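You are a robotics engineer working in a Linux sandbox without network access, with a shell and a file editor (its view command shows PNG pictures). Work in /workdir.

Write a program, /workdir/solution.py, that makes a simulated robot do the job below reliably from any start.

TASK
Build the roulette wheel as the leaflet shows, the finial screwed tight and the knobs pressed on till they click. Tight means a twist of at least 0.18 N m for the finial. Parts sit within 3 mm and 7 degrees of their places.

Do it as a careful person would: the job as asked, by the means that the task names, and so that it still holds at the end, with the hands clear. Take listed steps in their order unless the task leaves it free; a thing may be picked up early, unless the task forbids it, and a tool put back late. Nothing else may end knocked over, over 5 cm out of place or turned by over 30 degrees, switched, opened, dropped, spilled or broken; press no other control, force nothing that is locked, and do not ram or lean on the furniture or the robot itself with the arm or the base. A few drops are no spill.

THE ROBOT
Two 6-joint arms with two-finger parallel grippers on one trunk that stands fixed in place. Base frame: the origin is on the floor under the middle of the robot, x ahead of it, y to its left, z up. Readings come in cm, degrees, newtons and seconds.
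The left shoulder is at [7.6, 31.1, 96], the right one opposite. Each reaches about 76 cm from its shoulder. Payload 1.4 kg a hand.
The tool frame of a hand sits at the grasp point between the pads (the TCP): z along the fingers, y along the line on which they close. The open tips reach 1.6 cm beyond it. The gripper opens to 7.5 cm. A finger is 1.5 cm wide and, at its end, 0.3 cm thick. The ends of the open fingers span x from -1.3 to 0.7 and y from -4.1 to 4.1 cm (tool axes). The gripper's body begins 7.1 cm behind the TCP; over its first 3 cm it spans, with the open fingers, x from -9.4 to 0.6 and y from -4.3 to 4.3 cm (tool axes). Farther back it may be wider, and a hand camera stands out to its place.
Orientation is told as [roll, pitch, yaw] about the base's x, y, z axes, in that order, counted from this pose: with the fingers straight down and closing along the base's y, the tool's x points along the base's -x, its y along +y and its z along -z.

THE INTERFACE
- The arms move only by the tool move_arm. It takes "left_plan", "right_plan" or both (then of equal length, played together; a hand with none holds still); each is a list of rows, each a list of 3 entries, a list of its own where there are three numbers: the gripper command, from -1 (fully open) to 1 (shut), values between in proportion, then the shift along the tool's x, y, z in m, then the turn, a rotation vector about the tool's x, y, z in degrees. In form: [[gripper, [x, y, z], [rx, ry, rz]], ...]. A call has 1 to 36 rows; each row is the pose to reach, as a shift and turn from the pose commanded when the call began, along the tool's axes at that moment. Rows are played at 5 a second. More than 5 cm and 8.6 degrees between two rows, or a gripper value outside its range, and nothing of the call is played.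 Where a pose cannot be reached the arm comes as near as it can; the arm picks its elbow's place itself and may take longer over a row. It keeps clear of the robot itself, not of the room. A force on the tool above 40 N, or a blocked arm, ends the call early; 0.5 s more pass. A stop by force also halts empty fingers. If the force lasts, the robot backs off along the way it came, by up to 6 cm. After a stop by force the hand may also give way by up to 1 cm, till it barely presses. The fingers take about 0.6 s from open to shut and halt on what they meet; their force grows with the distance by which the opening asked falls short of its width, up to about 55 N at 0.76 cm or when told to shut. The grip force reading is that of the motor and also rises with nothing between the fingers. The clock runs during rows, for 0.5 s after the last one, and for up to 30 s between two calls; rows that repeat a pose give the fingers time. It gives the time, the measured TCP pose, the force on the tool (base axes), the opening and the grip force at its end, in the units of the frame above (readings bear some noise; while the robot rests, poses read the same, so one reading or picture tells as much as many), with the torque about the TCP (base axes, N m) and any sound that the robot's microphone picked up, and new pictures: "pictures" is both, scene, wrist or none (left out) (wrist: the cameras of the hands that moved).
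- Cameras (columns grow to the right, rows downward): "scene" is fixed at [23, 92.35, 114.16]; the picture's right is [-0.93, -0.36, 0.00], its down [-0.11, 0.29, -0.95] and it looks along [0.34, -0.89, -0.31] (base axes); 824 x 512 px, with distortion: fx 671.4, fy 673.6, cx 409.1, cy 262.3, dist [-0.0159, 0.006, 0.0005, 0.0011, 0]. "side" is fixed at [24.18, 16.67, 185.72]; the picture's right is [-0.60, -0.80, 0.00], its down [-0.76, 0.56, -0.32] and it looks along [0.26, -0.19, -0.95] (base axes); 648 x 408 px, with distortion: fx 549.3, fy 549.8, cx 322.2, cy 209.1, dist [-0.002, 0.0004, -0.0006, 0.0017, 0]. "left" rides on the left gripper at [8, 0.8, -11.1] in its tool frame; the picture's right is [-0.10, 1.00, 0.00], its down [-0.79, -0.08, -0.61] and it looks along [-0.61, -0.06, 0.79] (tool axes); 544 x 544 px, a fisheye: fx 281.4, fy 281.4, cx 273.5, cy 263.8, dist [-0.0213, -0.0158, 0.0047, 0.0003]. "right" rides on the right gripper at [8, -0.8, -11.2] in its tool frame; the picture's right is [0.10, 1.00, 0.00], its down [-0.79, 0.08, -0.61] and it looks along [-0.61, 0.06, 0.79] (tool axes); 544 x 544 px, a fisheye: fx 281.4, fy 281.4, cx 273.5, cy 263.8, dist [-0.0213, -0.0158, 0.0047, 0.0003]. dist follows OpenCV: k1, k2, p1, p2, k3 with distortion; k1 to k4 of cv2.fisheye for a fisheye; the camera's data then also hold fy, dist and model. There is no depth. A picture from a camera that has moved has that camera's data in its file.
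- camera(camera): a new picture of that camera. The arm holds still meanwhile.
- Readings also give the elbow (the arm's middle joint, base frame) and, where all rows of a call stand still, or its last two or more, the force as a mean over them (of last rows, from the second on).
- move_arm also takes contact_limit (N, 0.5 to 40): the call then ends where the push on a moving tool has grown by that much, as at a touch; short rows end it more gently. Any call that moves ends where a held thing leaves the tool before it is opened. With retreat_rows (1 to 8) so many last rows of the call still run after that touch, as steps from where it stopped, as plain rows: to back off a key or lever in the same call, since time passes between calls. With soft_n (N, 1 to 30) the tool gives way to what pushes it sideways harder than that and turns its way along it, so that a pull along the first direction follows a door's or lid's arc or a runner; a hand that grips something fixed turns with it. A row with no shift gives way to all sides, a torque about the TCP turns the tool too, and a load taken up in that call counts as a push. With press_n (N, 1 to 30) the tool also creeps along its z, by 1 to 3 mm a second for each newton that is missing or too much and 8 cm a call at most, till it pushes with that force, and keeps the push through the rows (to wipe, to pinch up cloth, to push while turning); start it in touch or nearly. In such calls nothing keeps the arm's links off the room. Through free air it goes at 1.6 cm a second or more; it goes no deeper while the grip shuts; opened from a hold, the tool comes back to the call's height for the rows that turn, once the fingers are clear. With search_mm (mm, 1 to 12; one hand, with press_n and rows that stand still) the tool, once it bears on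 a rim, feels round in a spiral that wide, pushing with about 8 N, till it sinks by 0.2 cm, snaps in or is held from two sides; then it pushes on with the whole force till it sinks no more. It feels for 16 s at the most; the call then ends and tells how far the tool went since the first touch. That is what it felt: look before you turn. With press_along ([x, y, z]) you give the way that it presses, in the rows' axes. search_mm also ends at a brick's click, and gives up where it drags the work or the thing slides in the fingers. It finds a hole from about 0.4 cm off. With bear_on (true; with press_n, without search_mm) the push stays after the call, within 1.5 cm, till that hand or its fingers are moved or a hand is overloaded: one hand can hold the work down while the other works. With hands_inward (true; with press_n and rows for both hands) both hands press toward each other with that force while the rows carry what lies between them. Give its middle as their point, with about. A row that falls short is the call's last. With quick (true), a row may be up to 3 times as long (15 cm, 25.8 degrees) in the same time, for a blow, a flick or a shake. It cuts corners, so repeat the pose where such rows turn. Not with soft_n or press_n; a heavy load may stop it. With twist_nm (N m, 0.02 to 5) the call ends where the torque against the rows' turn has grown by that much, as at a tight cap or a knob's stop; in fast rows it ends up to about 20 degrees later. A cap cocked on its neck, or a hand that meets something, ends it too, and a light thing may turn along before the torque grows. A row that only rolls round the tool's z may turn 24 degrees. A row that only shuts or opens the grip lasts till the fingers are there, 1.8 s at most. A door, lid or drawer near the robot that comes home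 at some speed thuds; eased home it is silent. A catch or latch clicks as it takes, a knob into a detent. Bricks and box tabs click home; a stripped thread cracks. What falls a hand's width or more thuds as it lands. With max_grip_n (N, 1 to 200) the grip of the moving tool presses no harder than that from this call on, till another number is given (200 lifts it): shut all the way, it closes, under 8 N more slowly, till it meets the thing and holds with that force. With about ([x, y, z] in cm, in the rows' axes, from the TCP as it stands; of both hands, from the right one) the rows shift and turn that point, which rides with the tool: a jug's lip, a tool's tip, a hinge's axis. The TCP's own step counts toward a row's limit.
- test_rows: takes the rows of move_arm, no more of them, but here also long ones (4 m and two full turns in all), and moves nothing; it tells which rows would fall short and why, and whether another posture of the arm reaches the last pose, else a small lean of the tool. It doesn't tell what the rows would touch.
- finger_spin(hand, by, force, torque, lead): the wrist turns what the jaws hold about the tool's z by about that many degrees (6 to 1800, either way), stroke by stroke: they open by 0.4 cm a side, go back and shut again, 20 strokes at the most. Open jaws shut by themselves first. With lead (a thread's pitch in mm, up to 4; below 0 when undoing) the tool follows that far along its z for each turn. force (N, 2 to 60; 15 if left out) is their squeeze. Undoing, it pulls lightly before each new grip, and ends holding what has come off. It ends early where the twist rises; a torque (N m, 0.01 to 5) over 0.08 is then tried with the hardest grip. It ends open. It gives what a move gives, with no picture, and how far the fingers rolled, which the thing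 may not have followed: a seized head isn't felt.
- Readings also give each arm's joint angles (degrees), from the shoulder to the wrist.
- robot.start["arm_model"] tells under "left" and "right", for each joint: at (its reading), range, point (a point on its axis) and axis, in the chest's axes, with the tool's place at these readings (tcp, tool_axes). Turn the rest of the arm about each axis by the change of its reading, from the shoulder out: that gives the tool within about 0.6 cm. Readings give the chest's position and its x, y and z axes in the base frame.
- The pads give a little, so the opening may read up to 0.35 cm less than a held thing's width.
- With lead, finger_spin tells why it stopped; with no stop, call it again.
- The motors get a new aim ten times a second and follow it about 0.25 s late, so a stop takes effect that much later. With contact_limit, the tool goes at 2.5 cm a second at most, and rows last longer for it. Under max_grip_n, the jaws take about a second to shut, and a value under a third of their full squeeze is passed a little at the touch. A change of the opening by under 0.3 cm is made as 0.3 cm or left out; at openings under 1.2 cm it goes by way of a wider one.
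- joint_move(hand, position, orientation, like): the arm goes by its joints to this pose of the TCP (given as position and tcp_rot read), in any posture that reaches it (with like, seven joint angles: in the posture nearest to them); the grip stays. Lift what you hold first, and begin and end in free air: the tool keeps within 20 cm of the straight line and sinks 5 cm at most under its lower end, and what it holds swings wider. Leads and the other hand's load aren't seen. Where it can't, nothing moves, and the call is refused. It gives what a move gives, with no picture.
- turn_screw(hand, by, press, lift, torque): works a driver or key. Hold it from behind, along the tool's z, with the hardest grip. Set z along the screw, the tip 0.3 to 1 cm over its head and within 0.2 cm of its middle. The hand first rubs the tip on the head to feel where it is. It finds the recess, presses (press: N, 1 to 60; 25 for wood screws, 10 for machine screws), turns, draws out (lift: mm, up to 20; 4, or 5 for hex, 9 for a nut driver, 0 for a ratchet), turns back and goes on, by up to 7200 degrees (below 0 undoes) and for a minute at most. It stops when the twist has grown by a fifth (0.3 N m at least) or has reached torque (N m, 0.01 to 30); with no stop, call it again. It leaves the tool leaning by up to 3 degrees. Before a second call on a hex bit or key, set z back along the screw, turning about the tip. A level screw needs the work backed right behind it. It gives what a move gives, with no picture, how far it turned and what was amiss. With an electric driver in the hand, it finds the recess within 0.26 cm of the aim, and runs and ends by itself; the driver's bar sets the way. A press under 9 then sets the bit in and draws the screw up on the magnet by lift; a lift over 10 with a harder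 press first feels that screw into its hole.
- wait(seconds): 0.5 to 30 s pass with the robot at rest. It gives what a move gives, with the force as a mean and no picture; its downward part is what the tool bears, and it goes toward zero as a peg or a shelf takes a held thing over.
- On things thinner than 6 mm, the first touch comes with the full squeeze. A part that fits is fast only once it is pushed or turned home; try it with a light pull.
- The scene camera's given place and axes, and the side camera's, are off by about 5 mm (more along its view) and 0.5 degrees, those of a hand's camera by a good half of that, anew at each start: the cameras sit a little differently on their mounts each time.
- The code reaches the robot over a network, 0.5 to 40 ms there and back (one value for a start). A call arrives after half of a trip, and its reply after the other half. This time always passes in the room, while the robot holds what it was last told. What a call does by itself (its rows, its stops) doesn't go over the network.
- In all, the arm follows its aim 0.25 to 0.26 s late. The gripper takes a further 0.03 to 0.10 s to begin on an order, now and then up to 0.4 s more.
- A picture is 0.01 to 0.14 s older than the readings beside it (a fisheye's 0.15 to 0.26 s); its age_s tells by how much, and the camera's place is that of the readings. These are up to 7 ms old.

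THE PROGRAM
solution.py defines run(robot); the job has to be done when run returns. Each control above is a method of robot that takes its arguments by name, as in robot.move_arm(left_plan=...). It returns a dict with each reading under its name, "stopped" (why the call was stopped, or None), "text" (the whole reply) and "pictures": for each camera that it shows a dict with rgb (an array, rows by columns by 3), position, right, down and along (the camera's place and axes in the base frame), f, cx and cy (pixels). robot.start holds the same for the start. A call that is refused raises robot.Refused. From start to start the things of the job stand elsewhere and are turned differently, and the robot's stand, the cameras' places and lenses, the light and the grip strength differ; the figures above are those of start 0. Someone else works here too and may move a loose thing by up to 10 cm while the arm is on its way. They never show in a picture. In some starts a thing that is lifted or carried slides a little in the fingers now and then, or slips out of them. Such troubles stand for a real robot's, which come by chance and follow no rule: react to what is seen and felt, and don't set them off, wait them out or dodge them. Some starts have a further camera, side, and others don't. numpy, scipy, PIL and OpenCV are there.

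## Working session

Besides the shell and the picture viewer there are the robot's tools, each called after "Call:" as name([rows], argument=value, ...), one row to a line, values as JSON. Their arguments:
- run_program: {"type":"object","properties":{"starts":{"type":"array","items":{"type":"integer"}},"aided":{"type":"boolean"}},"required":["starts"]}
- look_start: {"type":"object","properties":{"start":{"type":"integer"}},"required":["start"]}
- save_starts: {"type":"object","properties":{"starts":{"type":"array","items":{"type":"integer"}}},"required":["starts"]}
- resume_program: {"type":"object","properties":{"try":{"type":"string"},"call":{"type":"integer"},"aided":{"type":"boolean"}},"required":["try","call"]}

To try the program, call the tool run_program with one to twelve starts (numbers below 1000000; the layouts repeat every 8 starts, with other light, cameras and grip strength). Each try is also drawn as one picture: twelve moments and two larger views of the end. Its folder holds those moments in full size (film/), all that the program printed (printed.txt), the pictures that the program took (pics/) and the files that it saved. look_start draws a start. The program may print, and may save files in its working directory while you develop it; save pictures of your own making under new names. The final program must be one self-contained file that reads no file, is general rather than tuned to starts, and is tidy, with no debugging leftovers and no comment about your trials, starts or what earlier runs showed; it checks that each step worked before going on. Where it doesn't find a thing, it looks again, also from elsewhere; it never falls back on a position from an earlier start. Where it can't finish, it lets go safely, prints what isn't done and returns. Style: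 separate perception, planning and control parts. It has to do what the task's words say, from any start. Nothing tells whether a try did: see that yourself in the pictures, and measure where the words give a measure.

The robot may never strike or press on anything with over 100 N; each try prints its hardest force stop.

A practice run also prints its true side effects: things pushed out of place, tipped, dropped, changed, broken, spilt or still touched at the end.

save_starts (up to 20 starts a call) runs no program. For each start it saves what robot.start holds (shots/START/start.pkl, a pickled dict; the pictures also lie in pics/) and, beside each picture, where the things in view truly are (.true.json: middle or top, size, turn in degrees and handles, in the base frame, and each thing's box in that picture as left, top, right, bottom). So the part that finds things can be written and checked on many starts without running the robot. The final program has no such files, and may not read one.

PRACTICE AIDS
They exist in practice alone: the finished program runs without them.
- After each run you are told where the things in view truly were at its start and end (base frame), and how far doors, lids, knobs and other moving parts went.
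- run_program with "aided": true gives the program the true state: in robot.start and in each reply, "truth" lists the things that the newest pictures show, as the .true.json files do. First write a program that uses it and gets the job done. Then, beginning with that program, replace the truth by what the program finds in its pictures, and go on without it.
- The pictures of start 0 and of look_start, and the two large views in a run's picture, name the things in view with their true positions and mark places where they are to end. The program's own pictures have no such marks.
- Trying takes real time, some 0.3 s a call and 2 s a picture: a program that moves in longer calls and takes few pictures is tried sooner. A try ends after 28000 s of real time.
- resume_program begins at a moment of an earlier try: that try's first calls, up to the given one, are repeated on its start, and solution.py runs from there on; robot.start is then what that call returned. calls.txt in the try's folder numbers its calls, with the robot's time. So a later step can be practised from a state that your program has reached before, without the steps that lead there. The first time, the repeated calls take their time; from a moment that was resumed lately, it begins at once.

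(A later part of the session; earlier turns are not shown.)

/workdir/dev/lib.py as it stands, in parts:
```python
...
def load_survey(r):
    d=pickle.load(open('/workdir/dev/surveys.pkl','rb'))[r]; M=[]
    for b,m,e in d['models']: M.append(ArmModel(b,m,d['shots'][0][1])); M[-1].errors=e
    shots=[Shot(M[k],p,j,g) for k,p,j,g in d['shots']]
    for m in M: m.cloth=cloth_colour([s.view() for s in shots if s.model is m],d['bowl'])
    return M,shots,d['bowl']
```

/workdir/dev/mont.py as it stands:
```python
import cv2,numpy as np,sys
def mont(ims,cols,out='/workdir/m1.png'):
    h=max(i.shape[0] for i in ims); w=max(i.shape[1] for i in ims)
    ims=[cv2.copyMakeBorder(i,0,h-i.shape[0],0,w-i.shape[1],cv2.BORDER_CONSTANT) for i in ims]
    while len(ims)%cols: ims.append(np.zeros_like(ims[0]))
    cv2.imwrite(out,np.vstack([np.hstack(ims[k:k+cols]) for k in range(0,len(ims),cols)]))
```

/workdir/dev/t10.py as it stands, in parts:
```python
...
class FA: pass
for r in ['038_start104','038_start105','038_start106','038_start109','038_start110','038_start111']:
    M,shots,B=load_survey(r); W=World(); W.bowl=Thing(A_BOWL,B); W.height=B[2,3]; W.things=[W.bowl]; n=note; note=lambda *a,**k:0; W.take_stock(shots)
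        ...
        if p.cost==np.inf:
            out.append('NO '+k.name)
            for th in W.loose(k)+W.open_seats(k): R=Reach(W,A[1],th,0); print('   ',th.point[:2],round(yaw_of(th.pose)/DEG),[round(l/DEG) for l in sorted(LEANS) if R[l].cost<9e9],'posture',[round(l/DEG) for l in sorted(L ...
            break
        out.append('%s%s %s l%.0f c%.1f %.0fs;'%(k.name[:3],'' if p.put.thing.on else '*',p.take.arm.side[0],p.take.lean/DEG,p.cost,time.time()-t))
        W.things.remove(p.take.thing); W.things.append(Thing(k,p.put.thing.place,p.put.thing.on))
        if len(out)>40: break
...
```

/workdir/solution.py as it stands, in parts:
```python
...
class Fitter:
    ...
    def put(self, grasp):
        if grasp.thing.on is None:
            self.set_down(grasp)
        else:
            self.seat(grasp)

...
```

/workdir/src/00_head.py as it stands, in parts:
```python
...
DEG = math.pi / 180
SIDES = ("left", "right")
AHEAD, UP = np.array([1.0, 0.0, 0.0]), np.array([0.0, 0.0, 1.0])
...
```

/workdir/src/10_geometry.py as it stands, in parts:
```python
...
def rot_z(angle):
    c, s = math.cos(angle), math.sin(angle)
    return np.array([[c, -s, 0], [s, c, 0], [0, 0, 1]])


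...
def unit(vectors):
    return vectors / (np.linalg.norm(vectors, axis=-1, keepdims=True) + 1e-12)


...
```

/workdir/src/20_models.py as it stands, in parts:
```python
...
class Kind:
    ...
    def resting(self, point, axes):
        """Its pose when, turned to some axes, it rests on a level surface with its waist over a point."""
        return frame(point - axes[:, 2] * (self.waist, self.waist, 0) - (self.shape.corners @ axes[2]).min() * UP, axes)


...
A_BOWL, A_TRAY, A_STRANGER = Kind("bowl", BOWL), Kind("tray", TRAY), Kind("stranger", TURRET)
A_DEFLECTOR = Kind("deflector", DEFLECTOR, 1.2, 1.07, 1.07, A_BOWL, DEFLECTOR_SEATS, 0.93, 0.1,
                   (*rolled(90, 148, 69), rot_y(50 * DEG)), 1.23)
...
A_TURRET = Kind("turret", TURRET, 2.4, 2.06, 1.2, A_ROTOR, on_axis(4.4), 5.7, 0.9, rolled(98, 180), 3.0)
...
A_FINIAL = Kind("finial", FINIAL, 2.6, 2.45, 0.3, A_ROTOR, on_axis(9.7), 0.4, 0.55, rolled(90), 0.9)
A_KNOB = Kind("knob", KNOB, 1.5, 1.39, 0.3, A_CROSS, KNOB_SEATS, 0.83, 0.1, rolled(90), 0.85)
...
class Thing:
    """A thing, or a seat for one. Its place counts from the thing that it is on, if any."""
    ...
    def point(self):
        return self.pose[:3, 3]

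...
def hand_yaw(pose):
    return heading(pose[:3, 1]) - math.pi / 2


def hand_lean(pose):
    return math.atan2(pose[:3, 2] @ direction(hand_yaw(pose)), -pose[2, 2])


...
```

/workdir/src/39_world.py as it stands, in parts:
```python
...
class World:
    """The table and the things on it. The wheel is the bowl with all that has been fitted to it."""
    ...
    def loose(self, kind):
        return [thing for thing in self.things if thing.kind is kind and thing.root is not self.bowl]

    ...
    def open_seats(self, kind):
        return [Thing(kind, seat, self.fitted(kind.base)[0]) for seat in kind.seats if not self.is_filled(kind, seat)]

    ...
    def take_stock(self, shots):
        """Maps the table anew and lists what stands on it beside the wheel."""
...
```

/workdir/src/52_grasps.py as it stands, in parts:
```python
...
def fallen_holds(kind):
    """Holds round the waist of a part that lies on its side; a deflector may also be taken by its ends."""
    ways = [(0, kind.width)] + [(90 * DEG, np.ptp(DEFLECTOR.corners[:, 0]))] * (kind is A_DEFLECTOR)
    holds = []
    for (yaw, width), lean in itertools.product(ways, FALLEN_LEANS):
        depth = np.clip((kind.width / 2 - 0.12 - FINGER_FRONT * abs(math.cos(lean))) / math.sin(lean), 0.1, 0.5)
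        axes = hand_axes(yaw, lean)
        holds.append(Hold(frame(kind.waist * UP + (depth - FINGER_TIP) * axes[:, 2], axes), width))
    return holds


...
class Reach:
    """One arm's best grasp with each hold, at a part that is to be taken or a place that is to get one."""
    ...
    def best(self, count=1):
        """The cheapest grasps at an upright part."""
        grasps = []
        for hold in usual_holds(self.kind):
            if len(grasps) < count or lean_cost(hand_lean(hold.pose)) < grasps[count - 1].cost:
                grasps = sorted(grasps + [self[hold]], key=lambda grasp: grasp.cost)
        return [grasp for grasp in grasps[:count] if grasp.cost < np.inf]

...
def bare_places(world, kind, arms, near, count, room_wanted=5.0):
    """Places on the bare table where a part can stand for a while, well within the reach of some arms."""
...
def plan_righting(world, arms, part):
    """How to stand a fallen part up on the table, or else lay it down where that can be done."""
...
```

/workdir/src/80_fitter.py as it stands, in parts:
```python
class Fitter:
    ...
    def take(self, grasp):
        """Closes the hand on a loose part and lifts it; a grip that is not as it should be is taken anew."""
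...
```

```bash
cd /workdir/dev; sed -i 's#p.take.lean/DEG#hand_lean(p.take.pose)/DEG#; /for th in W.loose/d' t10.py; timeout 550 python t10.py 2>&1 | cut -c1-700 &
cat > t11.py <<'E'
exec(open('lib.py').read())
class FA: pass
rng=np.random.default_rng(1)
for r in ['038_start104','038_start105','038_start106']:
    M,shots,B=load_survey(r); W=World(); W.bowl=Thing(A_BOWL,B); W.height=B[2,3]; W.things=[W.bowl]; n=note; note=lambda *a,**k:0; W.take_stock(shots)
    A=[FA(),FA()]
    for a,m,o,s in zip(A,M,A[::-1],SIDES): a.model=m; a.other=o; a.side=s; a.grip=None
    tray=[t for t in W.things if t.kind is A_TRAY][0]
    for k,f,where in ((A_DEFLECTOR,0,0),(A_DEFLECTOR,0,1),(A_DEFLECTOR,1,0),(A_DEFLECTOR,3,1),(A_KNOB,0,1),(A_TURRET,0,1),(A_FINIAL,0,1)):
        d=unit(tray.point-W.bowl.point)
        p=W.bowl.point+(d*19 if where==0 else d*4+1.1*UP)
        th=Thing(k,k.resting(p,rot_z(rng.uniform(0,6.3))@k.falls[f])); W.things.append(th); out=[]
        for leg in range(3):
            t=time.time(); c=plan_righting(W,A,th)
            if not c.take: out.append('NONE %.0fs'%(time.time()-t)); break
            out.append('%s l%.0f>%.0f c%.1f %s %.0fs'%(c.take.arm.side[0],hand_lean(c.take.pose)/DEG,hand_lean(c.put.pose)/DEG,c.cost,c.put.thing.point[:2].round(),time.time()-t))
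            if not c.put.thing.fallen: break
            W.things.remove(th); th=c.put.thing; W.things.append(th)
        W.things.remove(th); print(r[-3:],k.name,f,where,out,flush=True)
E
timeout 550 python t11.py; wait
```

```text
104 deflector 0 0 ['r l30>30 c17.3 [ 40. -43.] 2s', 'r l-37>53 c6.9 [ 46. -50.] 0s']
104 deflector 0 1 ['NONE 0s']
104 deflector 1 0 ['NONE 0s']
104 deflector 3 1 ['NONE 0s']
104 knob 0 1 ['r l30>30 c17.4 [ 40. -43.] 4s', 'r l-37>53 c6.9 [ 50. -44.] 0s']
104 turret 0 1 ['r l37>37 c20.0 [ 40. -41.] 1s', 'r l-42>56 c7.8 [ 46. -50.] 0s']
104 finial 0 1 ['NONE 0s']
105 deflector 0 0 ['r l30>30 c16.7 [ 37. -15.] 2s', 'r l-37>53 c6.9 [ 52. -30.] 0s']
105 deflector 0 1 ['r l15>15 c16.3 [ 37. -15.] 2s', 'r l-37>53 c6.9 [ 52. -30.] 0s']
105 deflector 1 0 ['r l-13>45 c19.1 [ 37. -15.] 2s', 'r l-37>53 c6.9 [ 52. -30.] 0s']
105 deflector 3 1 ['NONE 3s']
105 knob 0 1 ['r l15>15 c16.1 [ 37. -16.] 2s', 'r l-37>53 c6.9 [ 52. -30.] 0s']
105 turret 0 1 ['r l22>22 c17.8 [ 41. -15.] 3s', 'r l-42>56 c7.9 [ 48. -16.] 0s']
105 finial 0 1 ['NONE 0s']
106 deflector 0 0 ['NONE 0s']
106 deflector 0 1 ['r l15>15 c16.1 [35. -5.] 2s', 'r l-37>53 c7.0 [34. 16.] 1s']
106 deflector 1 0 ['NONE 0s']
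106 deflector 3 1 ['NONE 0s']
106 knob 0 1 ['r l15>15 c15.3 [34. -5.] 2s', 'r l-37>53 c7.0 [34. 16.] 1s']
106 turret 0 1 ['r l7>7 c19.1 [43. -1.] 1s', 'r l-42>56 c8.5 [60. -8.] 0s']
106 finial 0 1 ['NONE 0s']
== 038_start104 [59.73  3.06] 20
  shift ('right', array([50.73, -0.94]), 60) 0.4s
  shift ('right', array([50.73, -0.94]), 60) 0.3s
  shift ('right', array([50.73,  7.06]), 0) 0.3s
def r l30 c2.7 0s; def r l25 c2.3 0s; def r l15 c1.2 0s; def r l40 c5.3 0s; def r l10 c0.8 0s; def r l10 c0.7 0s; def r l25 c2.1 0s; def r l10 c1.0 0s; bea l l10 c0.2 0s; rot r l35 c3.0 0s; tur l l15 c0.3 0s; cro l l30 c2.3 0s; fin l l15 c0.5 0s; [stroke l l20 130 brakes 31 10.8N 2.6s] kno l l10 c1.4 2s; kno l l10 c1.7 2s; spin145 kno l l15 c2.5 1s; spin90 kno* l l45 c6.7 1s; kno l l5 c1.1 1s;
== 038_start105 [46.65  4.4 ] 19
  shift ('right', array([42.65, -4.6 ]), 60) 0.3s
def r l40 c4.8 0s; def r l45 c5.1 0s; def r l25 c1.6 0s; def r l10 c1.0 0s; def r l15 c1.4 0s; def r l25 c2.3 0s; def r l35 c3.4 0s; def r l45 c5.2 0s; bea r l-5 c6.8 2s; rot r l50 c6.2 0s; tur r l10 c0.0 0s; cro l l15 c0.5 0s; fin r l10 c1.7 0s; [stroke r l10 130 brakes 37 14.1N 4.6s] kno l l10 c1.3 4s; kno l l10 c2.4 3s; kno* l l-15 c5.0 3s; kno r l5 c0.6 2s; spin161 tight NO knob
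== 038_start106 [ 34.12 -31.46] 20
def r l10 c2.6 1s; def r l10 c0.8 0s; def r l10 c0.6 0s; def r l10 c0.5 0s; def r l10 c0.2 0s; def r l10 c0.2 0s; def r l10 c0.2 0s; def r l10 c0.3 0s; bea r l-5 c6.3 2s; rot r l10 c0.0 0s; tur r l10 c0.0 0s; cro r l10 c0.0 0s; fin r l-10 c5.8 1s; [stroke r l10 130 brakes 27 9.4N 2.8s] kno r l10 c0.0 2s; kno r l15 c0.3 1s; kno r l5 c0.7 1s; kno r l-10 c2.0 0s;
== 038_start109 [ 32.66 -30.06] 21
  shift ('right', array([ 32.66, -30.06]), -60) 0.4s
def r l10 c0.8 0s; def r l10 c0.7 0s; def r l10 c0.7 0s; def r l10 c0.3 0s; def r l10 c0.3 0s; def r l10 c0.3 0s; def r l10 c0.3 0s; def r l10 c0.4 0s; bea r l10 c0.2 0s; rot r l10 c0.0 0s; tur r l10 c0.2 0s; cro r l10 c0.1 0s; fin r l-20 c3.7 1s; [stroke r l10 130 brakes 19 9.8N 2.7s] kno r l10 c0.0 3s; kno r l10 c0.0 2s; kno r l15 c0.7 2s; kno r l-10 c7.1 1s;
== 038_start110 [46.75  4.91] 20
  shift ('right', array([41.75, -4.09]), 60) 0.3s
def r l45 c5.3 1s; def r l45 c5.1 1s; def r l25 c1.7 0s; def r l10 c0.8 0s; def r l20 c1.1 0s; def r l10 c0.8 0s; def r l20 c1.3 0s; def r l25 c2.2 0s; bea r l-5 c3.3 1s; rot r l50 c5.8 0s; tur r l10 c0.0 0s; cro l l15 c0.4 0s; fin r l-5 c6.7 1s; [stroke r l10 130 brakes 36 14.3N 3.8s] kno r l10 c1.1 4s; kno l l-10 c4.9 3s; kno* l l-25 c6.0 3s; kno r l5 c0.4 2s; kno* l l-15 c9.8 2s; kno r l10 c2.0 1s;
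== 038_start111 [ 33.12 -31.05] 20
  shift ('right', array([ 33.12, -31.05]), -45) 0.3s
def r l10 c0.7 0s; def r l10 c0.5 0s; def r l10 c0.5 0s; def r l10 c0.1 0s; def r l10 c0.1 0s; def r l10 c0.1 0s; def r l10 c0.1 0s; def r l5 c0.3 0s; bea r l-25 c4.7 1s; rot r l10 c0.0 0s; tur r l10 c0.0 0s; cro r l10 c0.1 0s; fin r l-30 c5.9 1s; [stroke r l10 130 brakes 27 9.6N 2.0s] kno r l10 c0.0 0s; kno r l10 c0.0 0s; kno r l10 c0.0 0s; kno r l10 c0.0 0s;
```

```bash
cd /workdir; sed -i 's/FALLEN_LEANS = .*/FALLEN_LEANS = np.array([53, 50, 56, 40, 70, 85, 100, 120, 135, -45, -60, -75, -90, -105, -120]) * DEG/; s#abs(math.cos(lean))) / math.sin(lean), 0.1, 0.5)#abs(math.cos(lean))) / abs(math.sin(lean)), 0.1, 0.5)#' src/52_grasps.py; cd dev; timeout 550 python t11.py & cat > t12.py <<'E'
s=open('t10.py').read().replace("'038_start104','038_start105','038_start106','038_start109','038_start110','038_start111'","'038_start105',").replace("out.append('NO '+k.name)","""out.append('NO '+k.name)
            for a in A:
                for th in W.loose(k)+W.open_seats(k):
                    R=Reach(W,a,th,0); print(a.side,th.point,[(round(hand_lean(g.pose)/DEG),round(hand_yaw(g.pose)/DEG),round(float(g.cost),1)) for g in R.best(6)])
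            print([p.point[:2] for p in bare_places(W,k,A,W.bowl.point,5)],[p.point[:2] for p in bare_places(W,k,A[:1]*2,W.bowl.point,5)])""")
exec(s)
E
python t12.py; wait
```

```text
104 deflector 0 0 ['r l-0>0 c15.8 [ 41. -11.] 2s', 'r l45>-45 c7.1 [ 40. -44.] 0s']
104 deflector 0 1 ['r l45>-45 c7.2 [ 40. -12.] 0s']
104 deflector 1 0 ['NONE 0s']
104 deflector 3 1 ['NONE 4s']
104 knob 0 1 ['r l30>30 c17.4 [ 40. -43.] 5s', 'r l-37>53 c6.9 [ 50. -44.] 0s']
104 turret 0 1 ['r l37>37 c20.0 [ 40. -41.] 3s', 'r l-42>56 c7.8 [ 46. -50.] 0s']
== 038_start105 [46.65  4.4 ] 19
  shift ('right', array([42.65, -4.6 ]), 60) 0.3s
left [38.91 -7.2  84.75] [(10, -48, 2.7), (15, -123, 3.1), (5, -138, 3.7)]
right [38.91 -7.2  84.75] [(5, 35, 0.1), (10, 35, 0.2), (0, 35, 0.4), (-5, 35, 0.7), (15, -235, 1.0), (20, -235, 1.2)]
[array([28., 10.]), array([24.,  0.]), array([32., 14.]), array([28., 20.]), array([40., 22.])] [array([48., 22.]), array([44., 26.]), array([46., 44.]), array([42., 48.]), array([40., 54.])]
def r l40 c4.8 1s; def r l45 c5.1 0s; def r l25 c1.6 0s; def r l10 c1.0 0s; def r l15 c1.4 0s; def r l25 c2.3 0s; def r l35 c3.4 0s; def r l45 c5.2 0s; bea r l-5 c6.8 2s; rot r l50 c6.2 0s; tur r l10 c0.0 0s; cro l l15 c0.5 0s; fin r l10 c1.7 0s; [stroke r l10 130 brakes 37 14.1N 3.5s] kno l l10 c1.3 2s; kno l l10 c2.4 2s; kno* l l-15 c5.0 2s; kno r l5 c0.6 1s; spin161 tight NO knob
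104 finial 0 1 ['r l30>30 c18.0 [ 40. -51.] 3s', 'r l-40>50 c7.1 [ 48. -46.] 1s']
105 deflector 0 0 ['r l30>30 c16.7 [ 37. -15.] 2s', 'r l-37>53 c6.9 [ 52. -30.] 0s']
105 deflector 0 1 ['l l15>15 c14.7 [37. 57.] 3s', 'l l45>-45 c7.4 [40. 42.] 0s']
105 deflector 1 0 ['r l-13>45 c19.1 [ 37. -15.] 1s', 'r l-37>53 c6.9 [ 52. -30.] 0s']
105 deflector 3 1 ['NONE 1s']
105 knob 0 1 ['l l15>15 c14.7 [37. 56.] 3s', 'l l45>-45 c7.4 [40. 42.] 0s']
105 turret 0 1 ['r l22>22 c17.8 [ 41. -15.] 3s', 'r l-42>56 c7.9 [ 48. -16.] 0s']
105 finial 0 1 ['r l15>15 c15.6 [ 50. -27.] 3s', 'r l-40>50 c7.3 [ 46. -16.] 0s']
106 deflector 0 0 ['NONE 0s']
106 deflector 0 1 ['r l10>10 c15.8 [35. -5.] 1s', 'r l-37>53 c7.0 [34. 16.] 0s']
106 deflector 1 0 ['NONE 0s']
106 deflector 3 1 ['r l5>-45 c5.3 [40.  0.] 0s']
106 knob 0 1 ['r l10>10 c15.1 [34. -5.] 2s', 'r l-37>53 c7.0 [34. 16.] 1s']
106 turret 0 1 ['r l2>2 c19.2 [37.  1.] 2s', 'l l53>-45 c8.0 [38. 26.] 0s']
106 finial 0 1 ['r l15>15 c15.6 [34. -5.] 2s', 'r l-40>50 c7.0 [34. 16.] 0s']
```

```bash
cd /workdir; wc -l src/*; cat dev/build.sh; ls runs | tail -20
```

```text
    24 src/00_head.py
   280 src/10_geometry.py
   299 src/20_models.py
   216 src/30_vision.py
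   200 src/35_calibration.py
   184 src/37_table.py
   127 src/39_world.py
   138 src/50_space.py
   220 src/52_grasps.py
   179 src/53_wheel.py
    58 src/55_views.py
   158 src/60_arm.py
    98 src/70_cell.py
   192 src/80_fitter.py
   168 src/85_turner.py
   157 src/90_job.py
  2698 total
#!/bin/bash
# usage: build.sh [extra code]   (dev build)
cd /workdir; (for f in src/*.py; do cat $f; echo; echo; done; cat dev/tail.py; echo "$1") > solution.py; python -m py_compile solution.py
038_start105
038_start106
038_start107
038_start108
038_start109
038_start110
038_start111
039_start104
039_start105
039_start106
040_start104
040_start105
041_start106
042_start106
043_start112
043_start113
043_start114
043_start115
043_start116
043_start117
```

```bash
cd /workdir; cat src/00_head* src/10_geometry* src/20_models*
```

```text
"""Builds the roulette wheel with two arms, guided by the hand cameras.

Lengths are in cm and angles in radians; a pose is a 4 x 4 matrix in the base frame.
The file has five parts: geometry, models, perception, planning and control.
"""
import itertools
import math
from contextlib import suppress
from dataclasses import dataclass, field
from functools import cached_property, lru_cache

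import cv2
import numpy as np
from scipy.optimize import linear_sum_assignment
from scipy.spatial import ConvexHull
from scipy.spatial.transform import Rotation

DEG = math.pi / 180
SIDES = ("left", "right")
AHEAD, UP = np.array([1.0, 0.0, 0.0]), np.array([0.0, 0.0, 1.0])


class Trouble(Exception):
    """A step cannot be done as things stand."""
# ======================================================================================
# Geometry
# ======================================================================================

def rot_x(angle):
    c, s = math.cos(angle), math.sin(angle)
    return np.array([[1, 0, 0], [0, c, -s], [0, s, c]])


def rot_y(angle):
    c, s = math.cos(angle), math.sin(angle)
    return np.array([[c, 0, s], [0, 1, 0], [-s, 0, c]])


def rot_z(angle):
    c, s = math.cos(angle), math.sin(angle)
    return np.array([[c, -s, 0], [s, c, 0], [0, 0, 1]])


def rotation(vector):
    return cv2.Rodrigues(np.asarray(vector, float))[0]


def rotation_vector(matrix):
    cosine = (np.trace(matrix) - 1) / 2
    if cosine < -0.9:
        return Rotation.from_matrix(matrix).as_rotvec()
    axis = np.array([matrix[2, 1] - matrix[1, 2], matrix[0, 2] - matrix[2, 0], matrix[1, 0] - matrix[0, 1]]) / 2
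    sine = math.sqrt(axis @ axis)
    return axis * (math.atan2(sine, cosine) / sine) if sine > 1e-12 else axis


def frame(place=(0, 0, 0), axes=None):
    pose = np.eye(4)
    pose[:3, 3] = place
    if axes is not None:
        pose[:3, :3] = axes
    return pose


def upright(place, yaw=0.0):
    return frame(place, rot_z(yaw))


def inverse(pose):
    return frame(-pose[:3, 3] @ pose[:3, :3], pose[:3, :3].T)


def carry(pose, points):
    """Takes points from the pose's own axes to the outer ones."""
    return np.asarray(points) @ pose[:3, :3].T + pose[:3, 3]


def localise(pose, points):
    """Takes points from the outer axes to the pose's own."""
    return (np.asarray(points) - pose[:3, 3]) @ pose[:3, :3]


def nudged(pose, step):
    """Shifts a pose by step[:3] and turns it about its origin by step[3:], in the outer axes."""
    return frame(pose[:3, 3] + step[:3], rotation(step[3:]) @ pose[:3, :3])


def step_between(start, end):
    return np.concatenate([end[:3, 3] - start[:3, 3], rotation_vector(end[:3, :3] @ start[:3, :3].T)])


def shifted(pose, shift):
    return frame(pose[:3, 3] + shift, pose[:3, :3])


def raised(pose, height):
    return shifted(pose, height * UP)


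def swung(pose, centre, angle):
    """Turns a pose about the vertical through a point."""
    return upright(centre, angle) @ shifted(pose, -np.asarray(centre))


def yaw_of(pose):
    return math.atan2(pose[1, 0] - pose[0, 1], pose[0, 0] + pose[1, 1])


def tilt_of(pose):
    return math.acos(min(1.0, max(-1.0, pose[2, 2])))


def wrapped(angle, period=2 * math.pi):
    return (angle + period / 2) % period - period / 2


def heading(vector):
    return math.atan2(vector[1], vector[0])


def direction(angle):
    return np.array([math.cos(angle), math.sin(angle), 0.0])


def length(vector):
    return float(np.linalg.norm(vector))


def unit(vectors):
    return vectors / (np.linalg.norm(vectors, axis=-1, keepdims=True) + 1e-12)


def apart(first, second):
    """The level distance between two poses."""
    return length(first[:2, 3] - second[:2, 3])


def spread(shift, height, tilt, yaw):
    """The covariance of a pose that is known to within these amounts."""
    return np.diag(np.square([shift, shift, height, tilt, tilt, yaw]))


def spread_in(axes, deviations):
    """The covariance of a pose from its six deviations along and about the given axes."""
    both = np.kron(np.eye(2), axes)
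    return both @ np.diag(np.square(deviations)) @ both.T


# ---- solids --------------------------------------------------------------------------
# A solid tells how far points are from it and which lines of sight it cuts, and it gives
# the edges seen from an eye as rows of (point, tangent, colour step across the edge).
# Its lumps are sets of points whose hulls together make up its silhouette, less what
# shows through both ends of its bore.

ANY_STEP = (0, 0, 0)


def edge_rows(points, tangents, step=ANY_STEP):
    rows = np.empty((len(points), 9))
    rows[:, :3], rows[:, 3:6], rows[:, 6:] = points, tangents, step
    return rows


def line_edge(start, end, spacing, step=ANY_STEP):
    start, end = np.asarray(start, float), np.asarray(end, float)
    count = max(1, round(length(end - start) / spacing) - 1)
    along = np.arange(1, count + 1)[:, None] / (count + 1)
    return edge_rows(start + along * (end - start), unit(end - start), step)


def ring_edge(radius, height, spacing, step=ANY_STEP):
    angles = np.linspace(0, 2 * math.pi, int(np.clip(2 * math.pi * radius / spacing, 8, 140)), endpoint=False)
    c, s = np.cos(angles), np.sin(angles)
    return edge_rows(np.c_[radius * c, radius * s, height + 0 * c], np.c_[-s, c, 0 * c], step)


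class Lathe:
    """A solid of revolution. Its outline of (radius, height) runs outward along the bottom.

    rings are the corners of the outline that show as edges, limbs those that show only against
    the background, and flanks the stretches that do so.
    """

    def __init__(self, outline, rings=(), flanks=(), limbs=()):
        self.outline = np.array(outline, float)
        self.rings, self.flanks, self.limbs = rings, flanks, limbs
        self.radius, self.top = self.outline.max(axis=0)
        self.bottom = self.outline[:, 1].min()
        self.cell = 0.02 if self.radius < 4 else 0.04
        self.corners = np.vstack([ring_edge(radius, height, 1.5)[:, :3] for radius, height in self.outline])
        self.lumps = [np.vstack([ring_edge(radius, height, 0.3 + radius / 8)[:, :3] for radius, height in pair])
                      for pair in zip(self.outline, self.outline[1:]) if pair[1][1] > pair[0][1]]
        self.bore = [ring_edge(radius, height, 0.2)[:, :3] for radius, height in self.outline[[0, -1]] if radius]

    @cached_property
    def grid(self):
        corners = np.round(((self.outline - (0, self.bottom - 1)) / self.cell) * 16).astype(np.int32)
        solid = np.zeros(corners.max(axis=0)[::-1] // 16 + round(1 / self.cell), np.uint8)
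        cv2.fillPoly(solid, [corners], 1, shift=4)
        outside, inside = (cv2.distanceTransform(part, cv2.DIST_L2, 0) for part in (1 - solid, solid))
        return (outside - np.maximum(inside - 1, 0)) * self.cell

    def distance(self, points):
        rows, columns = self.grid.shape
        column = np.hypot(points[..., 0], points[..., 1]) / self.cell
        row = (points[..., 2] - self.bottom + 1) / self.cell
        near_column, near_row = np.minimum(column, columns - 1), np.clip(row, 0, rows - 1)
        near = self.grid[(near_row + 0.5).astype(int), (near_column + 0.5).astype(int)]
        beyond = np.hypot(column - near_column, row - near_row) * self.cell
        return np.where(beyond > 0, np.maximum(np.hypot(near, beyond), beyond + 0.98), near)

    def cuts(self, points, eye, margin):
        rays = eye - points
        far = np.linalg.norm(rays, axis=1)
        rays /= far[:, None]
        half = (self.top - self.bottom) / 2
        offset = points - (0, 0, self.bottom + half)
        middle = -(offset * rays).sum(axis=1)
        chord = np.sqrt(np.maximum(middle ** 2 - (offset ** 2).sum(axis=1) + self.radius ** 2 + half ** 2 + 0.3, 0))
        travelled, far = np.maximum(middle - chord, 0.12), np.minimum(far, middle + chord)
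        cut = np.zeros(len(points), bool)
        live = np.flatnonzero(travelled < far)
        for _ in range(40):
            if not len(live):
                break
            free = self.distance(points[live] + travelled[live, None] * rays[live]) - margin
            cut[live] = free < 0
            travelled[live] += np.maximum(free, 0.1)
            live = live[(free >= 0) & (travelled[live] < far[live])]
        return cut

    def edges(self, eye, spacing):
        found = [ring_edge(*self.outline[index], spacing) for index in self.rings]
        for index in self.limbs:
            rows = ring_edge(*self.outline[index], spacing)
            out = unit(rows[:, :2]) @ eye[:2] - self.outline[index, 0]
            facing = [rise * out > run * (eye[2] - rows[:, 2])
                      for run, rise in np.diff(self.outline[index - 1:index + 2], axis=0)]
            found.append(rows[facing[0] != facing[1]])
        for index in self.flanks:
            (low_r, low_z), (high_r, high_z) = self.outline[index:index + 2]
            cosine = (low_r + (high_r - low_r) * (eye[2] - low_z) / (high_z - low_z)) / (length(eye[:2]) + 1e-9)
            if abs(cosine) < 0.9:
                for side in (-1, 1):
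                    out = direction(heading(eye) + side * math.acos(cosine))
                    found.append(line_edge(low_r * out + low_z * UP, high_r * out + high_z * UP, spacing))
        return found


class Convex:
    """The hull of some corners; lines are the pairs of corners that show as edges."""

    def __init__(self, corners, lines=()):
        self.corners, self.lines = np.array(corners, float), lines
        self.planes = np.unique(ConvexHull(self.corners).equations.round(6), axis=0)
        self.box, self.lumps, self.bore = (self.corners.min(axis=0), self.corners.max(axis=0)), [self.corners], []

    def distance(self, points):
        beyond = np.linalg.norm(points - np.clip(points, *self.box), axis=-1)
        faces = (points @ self.planes[:, :3].T + self.planes[:, 3]).max(axis=-1)
        return np.where(faces > 0, np.maximum(faces, beyond), faces)

    def cuts(self, points, eye, margin):
        here = points @ self.planes[:, :3].T + self.planes[:, 3] - margin
        there = self.planes[:, :3] @ eye + self.planes[:, 3] - margin
        crossing = here / (here - there + 1e-12)
        enter = np.where(here > 0, np.where(there > 0, np.inf, crossing), 0).max(axis=1)
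        leave = np.where((here <= 0) & (there > 0), crossing, 1).min(axis=1)
        return enter < leave

    def edges(self, eye, spacing):
        return [line_edge(self.corners[a], self.corners[b], spacing) for a, b in self.lines]


def box(xs, ys, zs, lines=()):
    return Convex(list(itertools.product(xs, ys, zs)), lines)


class Shape:
    """A thing made of placed solids; marks(spacing) gives further edges on its surface."""

    def __init__(self, solids, marks=None):
        self.solids = [item if isinstance(item, tuple) else (item, np.eye(4)) for item in solids]
        self.marks = marks
        self.corners = np.vstack([carry(place, solid.corners) for solid, place in self.solids])
        self.lumps = [carry(place, lump) for solid, place in self.solids for lump in solid.lumps]
        self.bore = self.solids[0][0].bore
        self.extent = np.linalg.norm(self.corners, axis=1).max()

    def distance(self, points):
        return np.min([solid.distance(localise(place, points)) for solid, place in self.solids], axis=0)

    def cuts(self, points, eye, margin):
        return np.any([solid.cuts(localise(place, points), localise(place, eye), margin)
                       for solid, place in self.solids], axis=0)

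    def edges(self, eye, spacing):
        """The edges that the shape itself does not hide from the eye."""
        found = list(self.marks(spacing)) if self.marks else []
        for solid, place in self.solids:
            for rows in solid.edges(localise(place, eye), spacing):
                found.append(edge_rows(carry(place, rows[:, :3]), rows[:, 3:6] @ place[:3, :3].T, rows[:, 6:]))
        rows = np.vstack(found)
        return rows[~self.cuts(rows[:, :3], eye, -0.015)]
# ======================================================================================
# Models of the parts and of the robot. A part's origin is the middle of its underside.
# ======================================================================================

SLOT_RADIUS, SLOT_HEIGHT = 11.0, 3.93
SLOTS = [upright(SLOT_RADIUS * direction(k * 45 * DEG) + SLOT_HEIGHT * UP, (45 * k + 90 * (1 - k % 2)) * DEG)
         for k in range(8)]
DEFLECTOR_SEATS = tuple(raised(slot, -0.93) for slot in SLOTS)
PINS = [4.55 * direction(k * 90 * DEG) for k in range(4)]
KNOB_SEATS = tuple(upright(pin + 0.5 * UP) for pin in PINS)


def rectangle_edges(place, half_length, half_width, spacing, step=ANY_STEP):
    corners = carry(place, np.array([[1, 1, 0], [-1, 1, 0], [-1, -1, 0], [1, -1, 0]]) * (half_length, half_width, 0))
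    return [line_edge(a, b, spacing, step) for a, b in zip(corners, np.roll(corners, -1, axis=0))]


def bowl_rings(spacing):
    return [ring_edge(9.37, 3.58, spacing, (1, 0, 0.5)), ring_edge(12.66, 4.03, spacing, (-1, 0, -1)),
            ring_edge(14.18, 5.71, 2 * spacing, (1, 0, 1)), ring_edge(14.71, 5.71, 2 * spacing, (-1, 0, -1))]


def bowl_slots(spacing):
    return [edge for slot in SLOTS for edge in
            rectangle_edges(raised(slot, 0.04), 0.6, 0.3, min(spacing, 0.2), (1, 0, 0))
            + rectangle_edges(raised(slot, 0.04), 0.95, 0.61, min(spacing, 0.3))]


BOWL_BODY = Lathe([(0, 0), (15.15, 0), (15.15, 5.3), (14.8, 5.65), (14.0, 5.65), (12.7, 3.98), (9.4, 3.54),
                   (9.4, 1.1), (0.6, 1.1), (0.6, 4.0), (0.4, 4.3), (0, 4.3)])
BOWL = Shape([BOWL_BODY], bowl_rings)

DEFLECTOR = Shape([
    Convex([(x, y, z) for z in (0.89, 1.57) for x, y in
            ((1.3, 0), (0.45, 0.6), (-0.45, 0.6), (-1.3, 0), (-0.45, -0.6), (0.45, -0.6))]
           + [(0.4, 0, 1.95), (-0.4, 0, 1.95)],
           [(6, 7), (7, 8), (8, 9), (9, 10), (10, 11), (11, 6), (12, 13), (12, 6), (12, 7), (12, 11),
            (13, 8), (13, 9), (13, 10)]),
    box((-0.55, 0.55), (-0.25, 0.25), (0, 0.9))])

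BEARING = Shape([Lathe([(0.64, 0), (1.6, 0), (1.6, 1.0), (0.64, 1.0)], rings=(1, 2, 3), flanks=(1,))],
                lambda spacing: [ring_edge(1.35, 1.01, spacing, (0, 0, 1)), ring_edge(0.94, 1.01, spacing, (0, 0, -1))])

ROTOR = Shape([Lathe([(0, 0), (9.05, 0), (9.05, 1.3), (5.48, 1.52), (1.53, 2.58), (1.53, 4.37), (0.35, 4.37),
                      (0.35, 9.15), (0.39, 9.15), (0.39, 9.97), (0.28, 10.1), (0, 10.1)],
                     rings=(2, 4, 5, 10), flanks=(4, 6, 8))],
              lambda spacing: [ring_edge(5.48, 1.53, spacing, (-1, 0, -1))])

TURRET = Shape([Lathe([(0.42, 0), (1.6, 0), (1.6, 0.35), (1.18, 0.66), (0.96, 2.8), (1.2, 3.0), (1.2, 3.4), (0.42, 3.4)],
                      rings=(1, 2, 3, 6, 7), flanks=(3, 5))])

CROSS = Shape([Lathe([(0.51, 0), (1.2, 0), (1.2, 1.17), (0.51, 1.17)], rings=(1, 2, 3), flanks=(1,))]
              + [(solid, upright(pin, heading(pin))) for pin in PINS for solid in (
                  box((-3.4, -0.55), (-0.265, 0.265), (0.03, 0.49), [(1, 5), (3, 7), (0, 4), (2, 6)]),
                  Lathe([(0, 0), (0.565, 0), (0.565, 0.5), (0.21, 0.5), (0.21, 1.33), (0, 1.33)],
                        rings=(1, 2, 4), flanks=(3,)))])

FINIAL = Shape([Lathe([(0, 0), (1.3, 0), (1.3, 1.36), (0.3, 2.15), (0.57, 2.76), (0.18, 3.4), (0, 3.4)],
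                      rings=(1, 2, 5), flanks=(1, 2, 4), limbs=(4,))])

KNOB = Shape([Lathe([(0, 0), (0.745, 0), (0.75, 1.11), (0.665, 1.5), (0.36, 1.8), (0, 1.8)],
                    rings=(1,), flanks=(1, 2, 3), limbs=(2, 3, 4))])

TRAY_HOLES = [upright((x, y, 1.0)) for x in (-6.9, -2.3, 2.3, 6.9) for y in (-2.5, 2.5)]
TRAY = Shape([box((-8.8, 8.8), (-4.2, 4.2), (0, 1.59), [(1, 3), (3, 7), (7, 5), (5, 1), (0, 2), (2, 6), (6, 4), (4, 0)])])
OVERSIZE = Shape([Lathe([(0, 0), (2.6, 0), (2.6, 3.4), (0, 3.4)])])


@lru_cache(maxsize=32)
def bowl_shapes(filled):
    """The bowl with deflectors in the numbered slots: without its rings, and with them."""
    solids = [BOWL_BODY] + [(DEFLECTOR.solids[0][0], DEFLECTOR_SEATS[slot]) for slot in filled]
    return Shape(solids, bowl_slots), Shape(solids, lambda spacing: bowl_rings(spacing) + bowl_slots(spacing))


@lru_cache(maxsize=8)
def cross_with_knobs(pins):
    return Shape(CROSS.solids + [(KNOB.solids[0][0], KNOB_SEATS[pin]) for pin in pins])


@dataclass(eq=False)
class Kind:
    """A kind of part, how it is gripped, and where it belongs.

    It is gripped across width, with the finger tips at tip_height over its origin; the opening then
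    reads gap. Its seats count from a part of the kind base, and it first meets that part entry above them.
    Its weight is in N. Once fallen, it lies turned by one of its falls and is gripped at the height waist.
    """
    name: str
    shape: Shape
    width: float = 0.0
    gap: float = 0.0
    tip_height: float = 0.0
    base: "Kind" = None
    seats: tuple = ()
    entry: float = 0.0
    weight: float = 0.0
    falls: tuple = ()
    waist: float = 0.0

    @property
    def opening(self):
        return self.width + 1.4

    @property
    def height(self):
        return self.shape.corners[:, 2].max()

    def resting(self, point, axes):
        """Its pose when, turned to some axes, it rests on a level surface with its waist over a point."""
        return frame(point - axes[:, 2] * (self.waist, self.waist, 0) - (self.shape.corners @ axes[2]).min() * UP, axes)


def on_axis(height):
    return (upright(height * UP),)


def rolled(*angles):
    return tuple(rot_x(angle * DEG) for angle in angles)


A_BOWL, A_TRAY, A_STRANGER = Kind("bowl", BOWL), Kind("tray", TRAY), Kind("stranger", TURRET)
A_DEFLECTOR = Kind("deflector", DEFLECTOR, 1.2, 1.07, 1.07, A_BOWL, DEFLECTOR_SEATS, 0.93, 0.1,
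                   (*rolled(90, 148, 69), rot_y(50 * DEG)), 1.23)
A_BEARING = Kind("bearing", BEARING, 3.2, 2.87, 0.2, A_BOWL, on_axis(1.0), 3.3, 0.4, rolled(90), 0.9)
A_ROTOR = Kind("rotor", ROTOR, 0.7, 0.7, 6.3, A_BOWL, on_axis(2.0), 2.3, 4.35)
A_TURRET = Kind("turret", TURRET, 2.4, 2.06, 1.2, A_ROTOR, on_axis(4.4), 5.7, 0.9, rolled(98, 180), 3.0)
A_CROSS = Kind("cross", CROSS, 2.4, 2.15, 0.25, A_ROTOR, on_axis(7.8), 2.3, 0.7)
A_FINIAL = Kind("finial", FINIAL, 2.6, 2.45, 0.3, A_ROTOR, on_axis(9.7), 0.4, 0.55, rolled(90), 0.9)
A_KNOB = Kind("knob", KNOB, 1.5, 1.39, 0.3, A_CROSS, KNOB_SEATS, 0.83, 0.1, rolled(90), 0.85)
LEAFLET_ORDER = (A_DEFLECTOR, A_BEARING, A_ROTOR, A_TURRET, A_CROSS, A_FINIAL, A_KNOB)
SMALL_KINDS = (A_BEARING, A_TURRET, A_FINIAL, A_KNOB)

FINIAL_TIGHT, THREAD_PITCH = 9.0, 0.125
ROTOR_PIVOT, ROTOR_PLAY = 1.6, 4.4 * DEG


@dataclass(eq=False)
class Thing:
    """A thing, or a seat for one. Its place counts from the thing that it is on, if any."""
    kind: Kind
    place: np.ndarray
    on: "Thing" = None

    @property
    def pose(self):
        return self.place if self.on is None else self.on.pose @ self.place

    @property
    def point(self):
        return self.pose[:3, 3]

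    @property
    def root(self):
        return self if self.on is None else self.on.root

    @property
    def fallen(self):
        return tilt_of(self.place) > 3 * DEG

    @property
    def underside(self):
        return carry(self.pose, self.kind.shape.corners)[:, 2].min()

    def found_at(self, pose):
        """Takes over a measured pose; what the thing is on shifts with it."""
        if self.fallen:
            self.place = pose
        else:
            self.root.place = shifted(self.root.place, pose[:3, 3] - self.point)
            self.place = swung(self.place, self.place[:3, 3], yaw_of(pose) - yaw_of(self.pose))


# ---- the hand, in the tool's axes ------------------------------------------------------

OPEN, FINGER_FRONT, FINGER_TIP = 7.5, 0.55, 1.65
FINGER_BACK = [(0.334, 1.37), (0.555, 0.17), (0.73, -0.93), (1.027, -1.73), (1.53, -2.93), (2.19, -4.53)]


def finger_slant(z):
    return -0.58 - 0.89 * (FINGER_TIP - z)


def finger_piece(side, sections):
    return Convex([(x, side * y, z) for z, thickness in sections
                   for x in (FINGER_FRONT, finger_slant(z)) for y in (0.03, 0.03 + thickness)])


FINGER_PIECES = [(side, finger_piece(side, sections)) for side in (-1, 1)
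                 for sections in ([(FINGER_TIP, 0.3), (-0.8, 0.735)], [(-0.8, 0.735), (-6.5, 3.0)])]


def fingers(gap):
    return Shape([(piece, frame((0, side * gap / 2, 0))) for side, piece in FINGER_PIECES])


class FingerLines:
    """The outline of the open fingers as their own camera sees it."""

    def __init__(self, gap):
        self.gap = gap

    def edges(self, eye, spacing):
        found = []
        for side in (-1, 1):
            back = [(FINGER_FRONT + 0.02, y, z) for y, z in FINGER_BACK]
            lines = [(a, b, spacing) for a, b in zip(back, back[1:])]
            lines += [((-1.24, 0.06, 1.27), (-3.36, 0.06, -1.83), spacing),
                      ((FINGER_FRONT, 0.06, 0.9), (FINGER_FRONT, 0.06, -4.1), spacing),
                      ((FINGER_FRONT, 0.08, FINGER_TIP), (FINGER_FRONT, 0.28, FINGER_TIP), 0.05)]
            for *ends, pace in lines:
                found.append(line_edge(*(np.add(ends, (0, self.gap / 2, 0)) * (1, side, 1)), pace))
        return np.vstack(found)


@lru_cache(maxsize=64)
def hand_balls(gap):
    """Balls (x, y, z, radius) that cover the hand, its camera and the camera's bracket."""
    balls = [(x, side * (gap / 2 + y), z, 0.03 + 0.06 * (FINGER_TIP - z))
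             for thickness, z in [(0.3, FINGER_TIP), (0.43, 0.9), *FINGER_BACK[1:], (2.15, -6.5)]
             for x in np.linspace(finger_slant(z), FINGER_FRONT, 3 if z > -2 else 5)
             for y in ((0.1, thickness) if z > -1 else (thickness,)) for side in (-1, 1)]
    balls += [(x, y, -8.6, 2.0) for x in (-8.2, -5.6, -3.0, -0.6) for y in (-3.0, 0, 3.0)]
    balls += [(8, y, -11.1, 1.9) for y in (-0.8, 0.8)]
    return np.array(balls + [(5, 0, -13, 2), (1.5, 0, -14, 2), (-4.4, 0, -12, 3.6), (-4.4, 0, -16.6, 4.2)])


# ---- the arm ---------------------------------------------------------------------------

UPPER_ARM, FOREARM, WRIST_LINK = 26.4, np.array([24.5, 0.0, 6.0]), 7.4
SHOULDER_OUT, HAND_OFFSET = 2.0, np.array([4.4, 0.0, 16.63])
FLANGE_TO_TOOL = np.array([[0.0, 0, 1], [0, 1, 0], [-1, 0, 0]])
HAND_DOWN = np.diag([-1.0, 1, -1])
JOINT_LOW = np.array([-140, -86, -70, -86, -86, -116]) * DEG
JOINT_HIGH = np.array([140, 116, 83, 86, 86, 116]) * DEG
STIFFNESS, MOST_GIVE = np.array([80, 80, 80, 10, 10, 10.0]), 8.0
PLATE = Shape([box((-8, 16), (-42, 42), (79, 85.2))])


def hand_axes(yaw, lean=0.0):
    """Fingers down and closing across the yaw, their tips leaning out along it."""
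    return rot_z(yaw) @ rot_y(-lean) @ HAND_DOWN


def hand_yaw(pose):
    return heading(pose[:3, 1]) - math.pi / 2


def hand_lean(pose):
    return math.atan2(pose[:3, 2] @ direction(hand_yaw(pose)), -pose[2, 2])


def plate_gap(reading):
    """How far the robot takes a hand to be from its shoulder plate; it reckons with open fingers."""
    balls = hand_balls(OPEN)
    return (PLATE.distance(carry(reading, balls[:, :3])) - balls[:, 3]).min() if reading[0, 3] < 34 else np.inf


def arm_points(base, joints):
    """The shoulder, elbow, pitch joint and wrist, and the tool's axes."""
    swing = rot_z(joints[0])
    shoulder = base + swing[:, 0] * SHOULDER_OUT
    elbow = shoulder + swing @ rot_y(joints[1])[:, 2] * UPPER_ARM
    pitch = elbow + swing @ rot_y(joints[1] + joints[2]) @ FOREARM
    axes = swing @ rot_y(joints[1] + joints[2] + joints[3])
    wrist = pitch + axes[:, 0] * WRIST_LINK
    return shoulder, elbow, pitch, wrist, axes @ rot_z(joints[4]) @ rot_x(joints[5]) @ FLANGE_TO_TOOL


def tool_pose(base, joints):
    *_, wrist, axes = arm_points(base, joints)
    return frame(wrist + axes @ HAND_OFFSET, axes)


def joints_for(base, pose):
    """The joint angles, elbow up, that put the tool at a pose; None if it is too far."""
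    wrist = pose[:3, 3] - pose[:3, :3] @ HAND_OFFSET - base
    swing = heading(wrist)
    axes = rot_z(-swing) @ pose[:3, :3] @ FLANGE_TO_TOOL.T
    pitch = math.atan2(-axes[2, 0], axes[0, 0])
    out = math.hypot(wrist[0], wrist[1]) - SHOULDER_OUT - WRIST_LINK * math.cos(pitch)
    up = wrist[2] + WRIST_LINK * math.sin(pitch)
    forearm = math.hypot(FOREARM[0], FOREARM[2])
    cosine = (out ** 2 + up ** 2 - UPPER_ARM ** 2 - forearm ** 2) / (2 * UPPER_ARM * forearm)
    if abs(cosine) > 1:
        return None
    bend = math.acos(cosine)
    shoulder = math.atan2(out, up) - math.atan2(forearm * math.sin(bend), UPPER_ARM + forearm * cosine)
    elbow = bend - math.atan2(FOREARM[0], FOREARM[2])
    return np.array([swing, shoulder, elbow, pitch - shoulder - elbow,
                     math.asin(min(1.0, max(-1.0, axes[1, 0]))), math.atan2(-axes[1, 2], axes[1, 1])])


def arm_balls(base, joints):
    """Balls that cover the forearm and the wrist with its motor."""
    _, elbow, pitch, wrist, _ = arm_points(base, joints)
    outward = (rot_z(joints[0]) @ rot_y(joints[1:4].sum()))[:, 2]
    centres = [*np.linspace(elbow, pitch, 6), wrist + 3.5 * outward, wrist + 7 * outward]
    return np.c_[centres, [4.5] * 6 + [4, 4]]
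```

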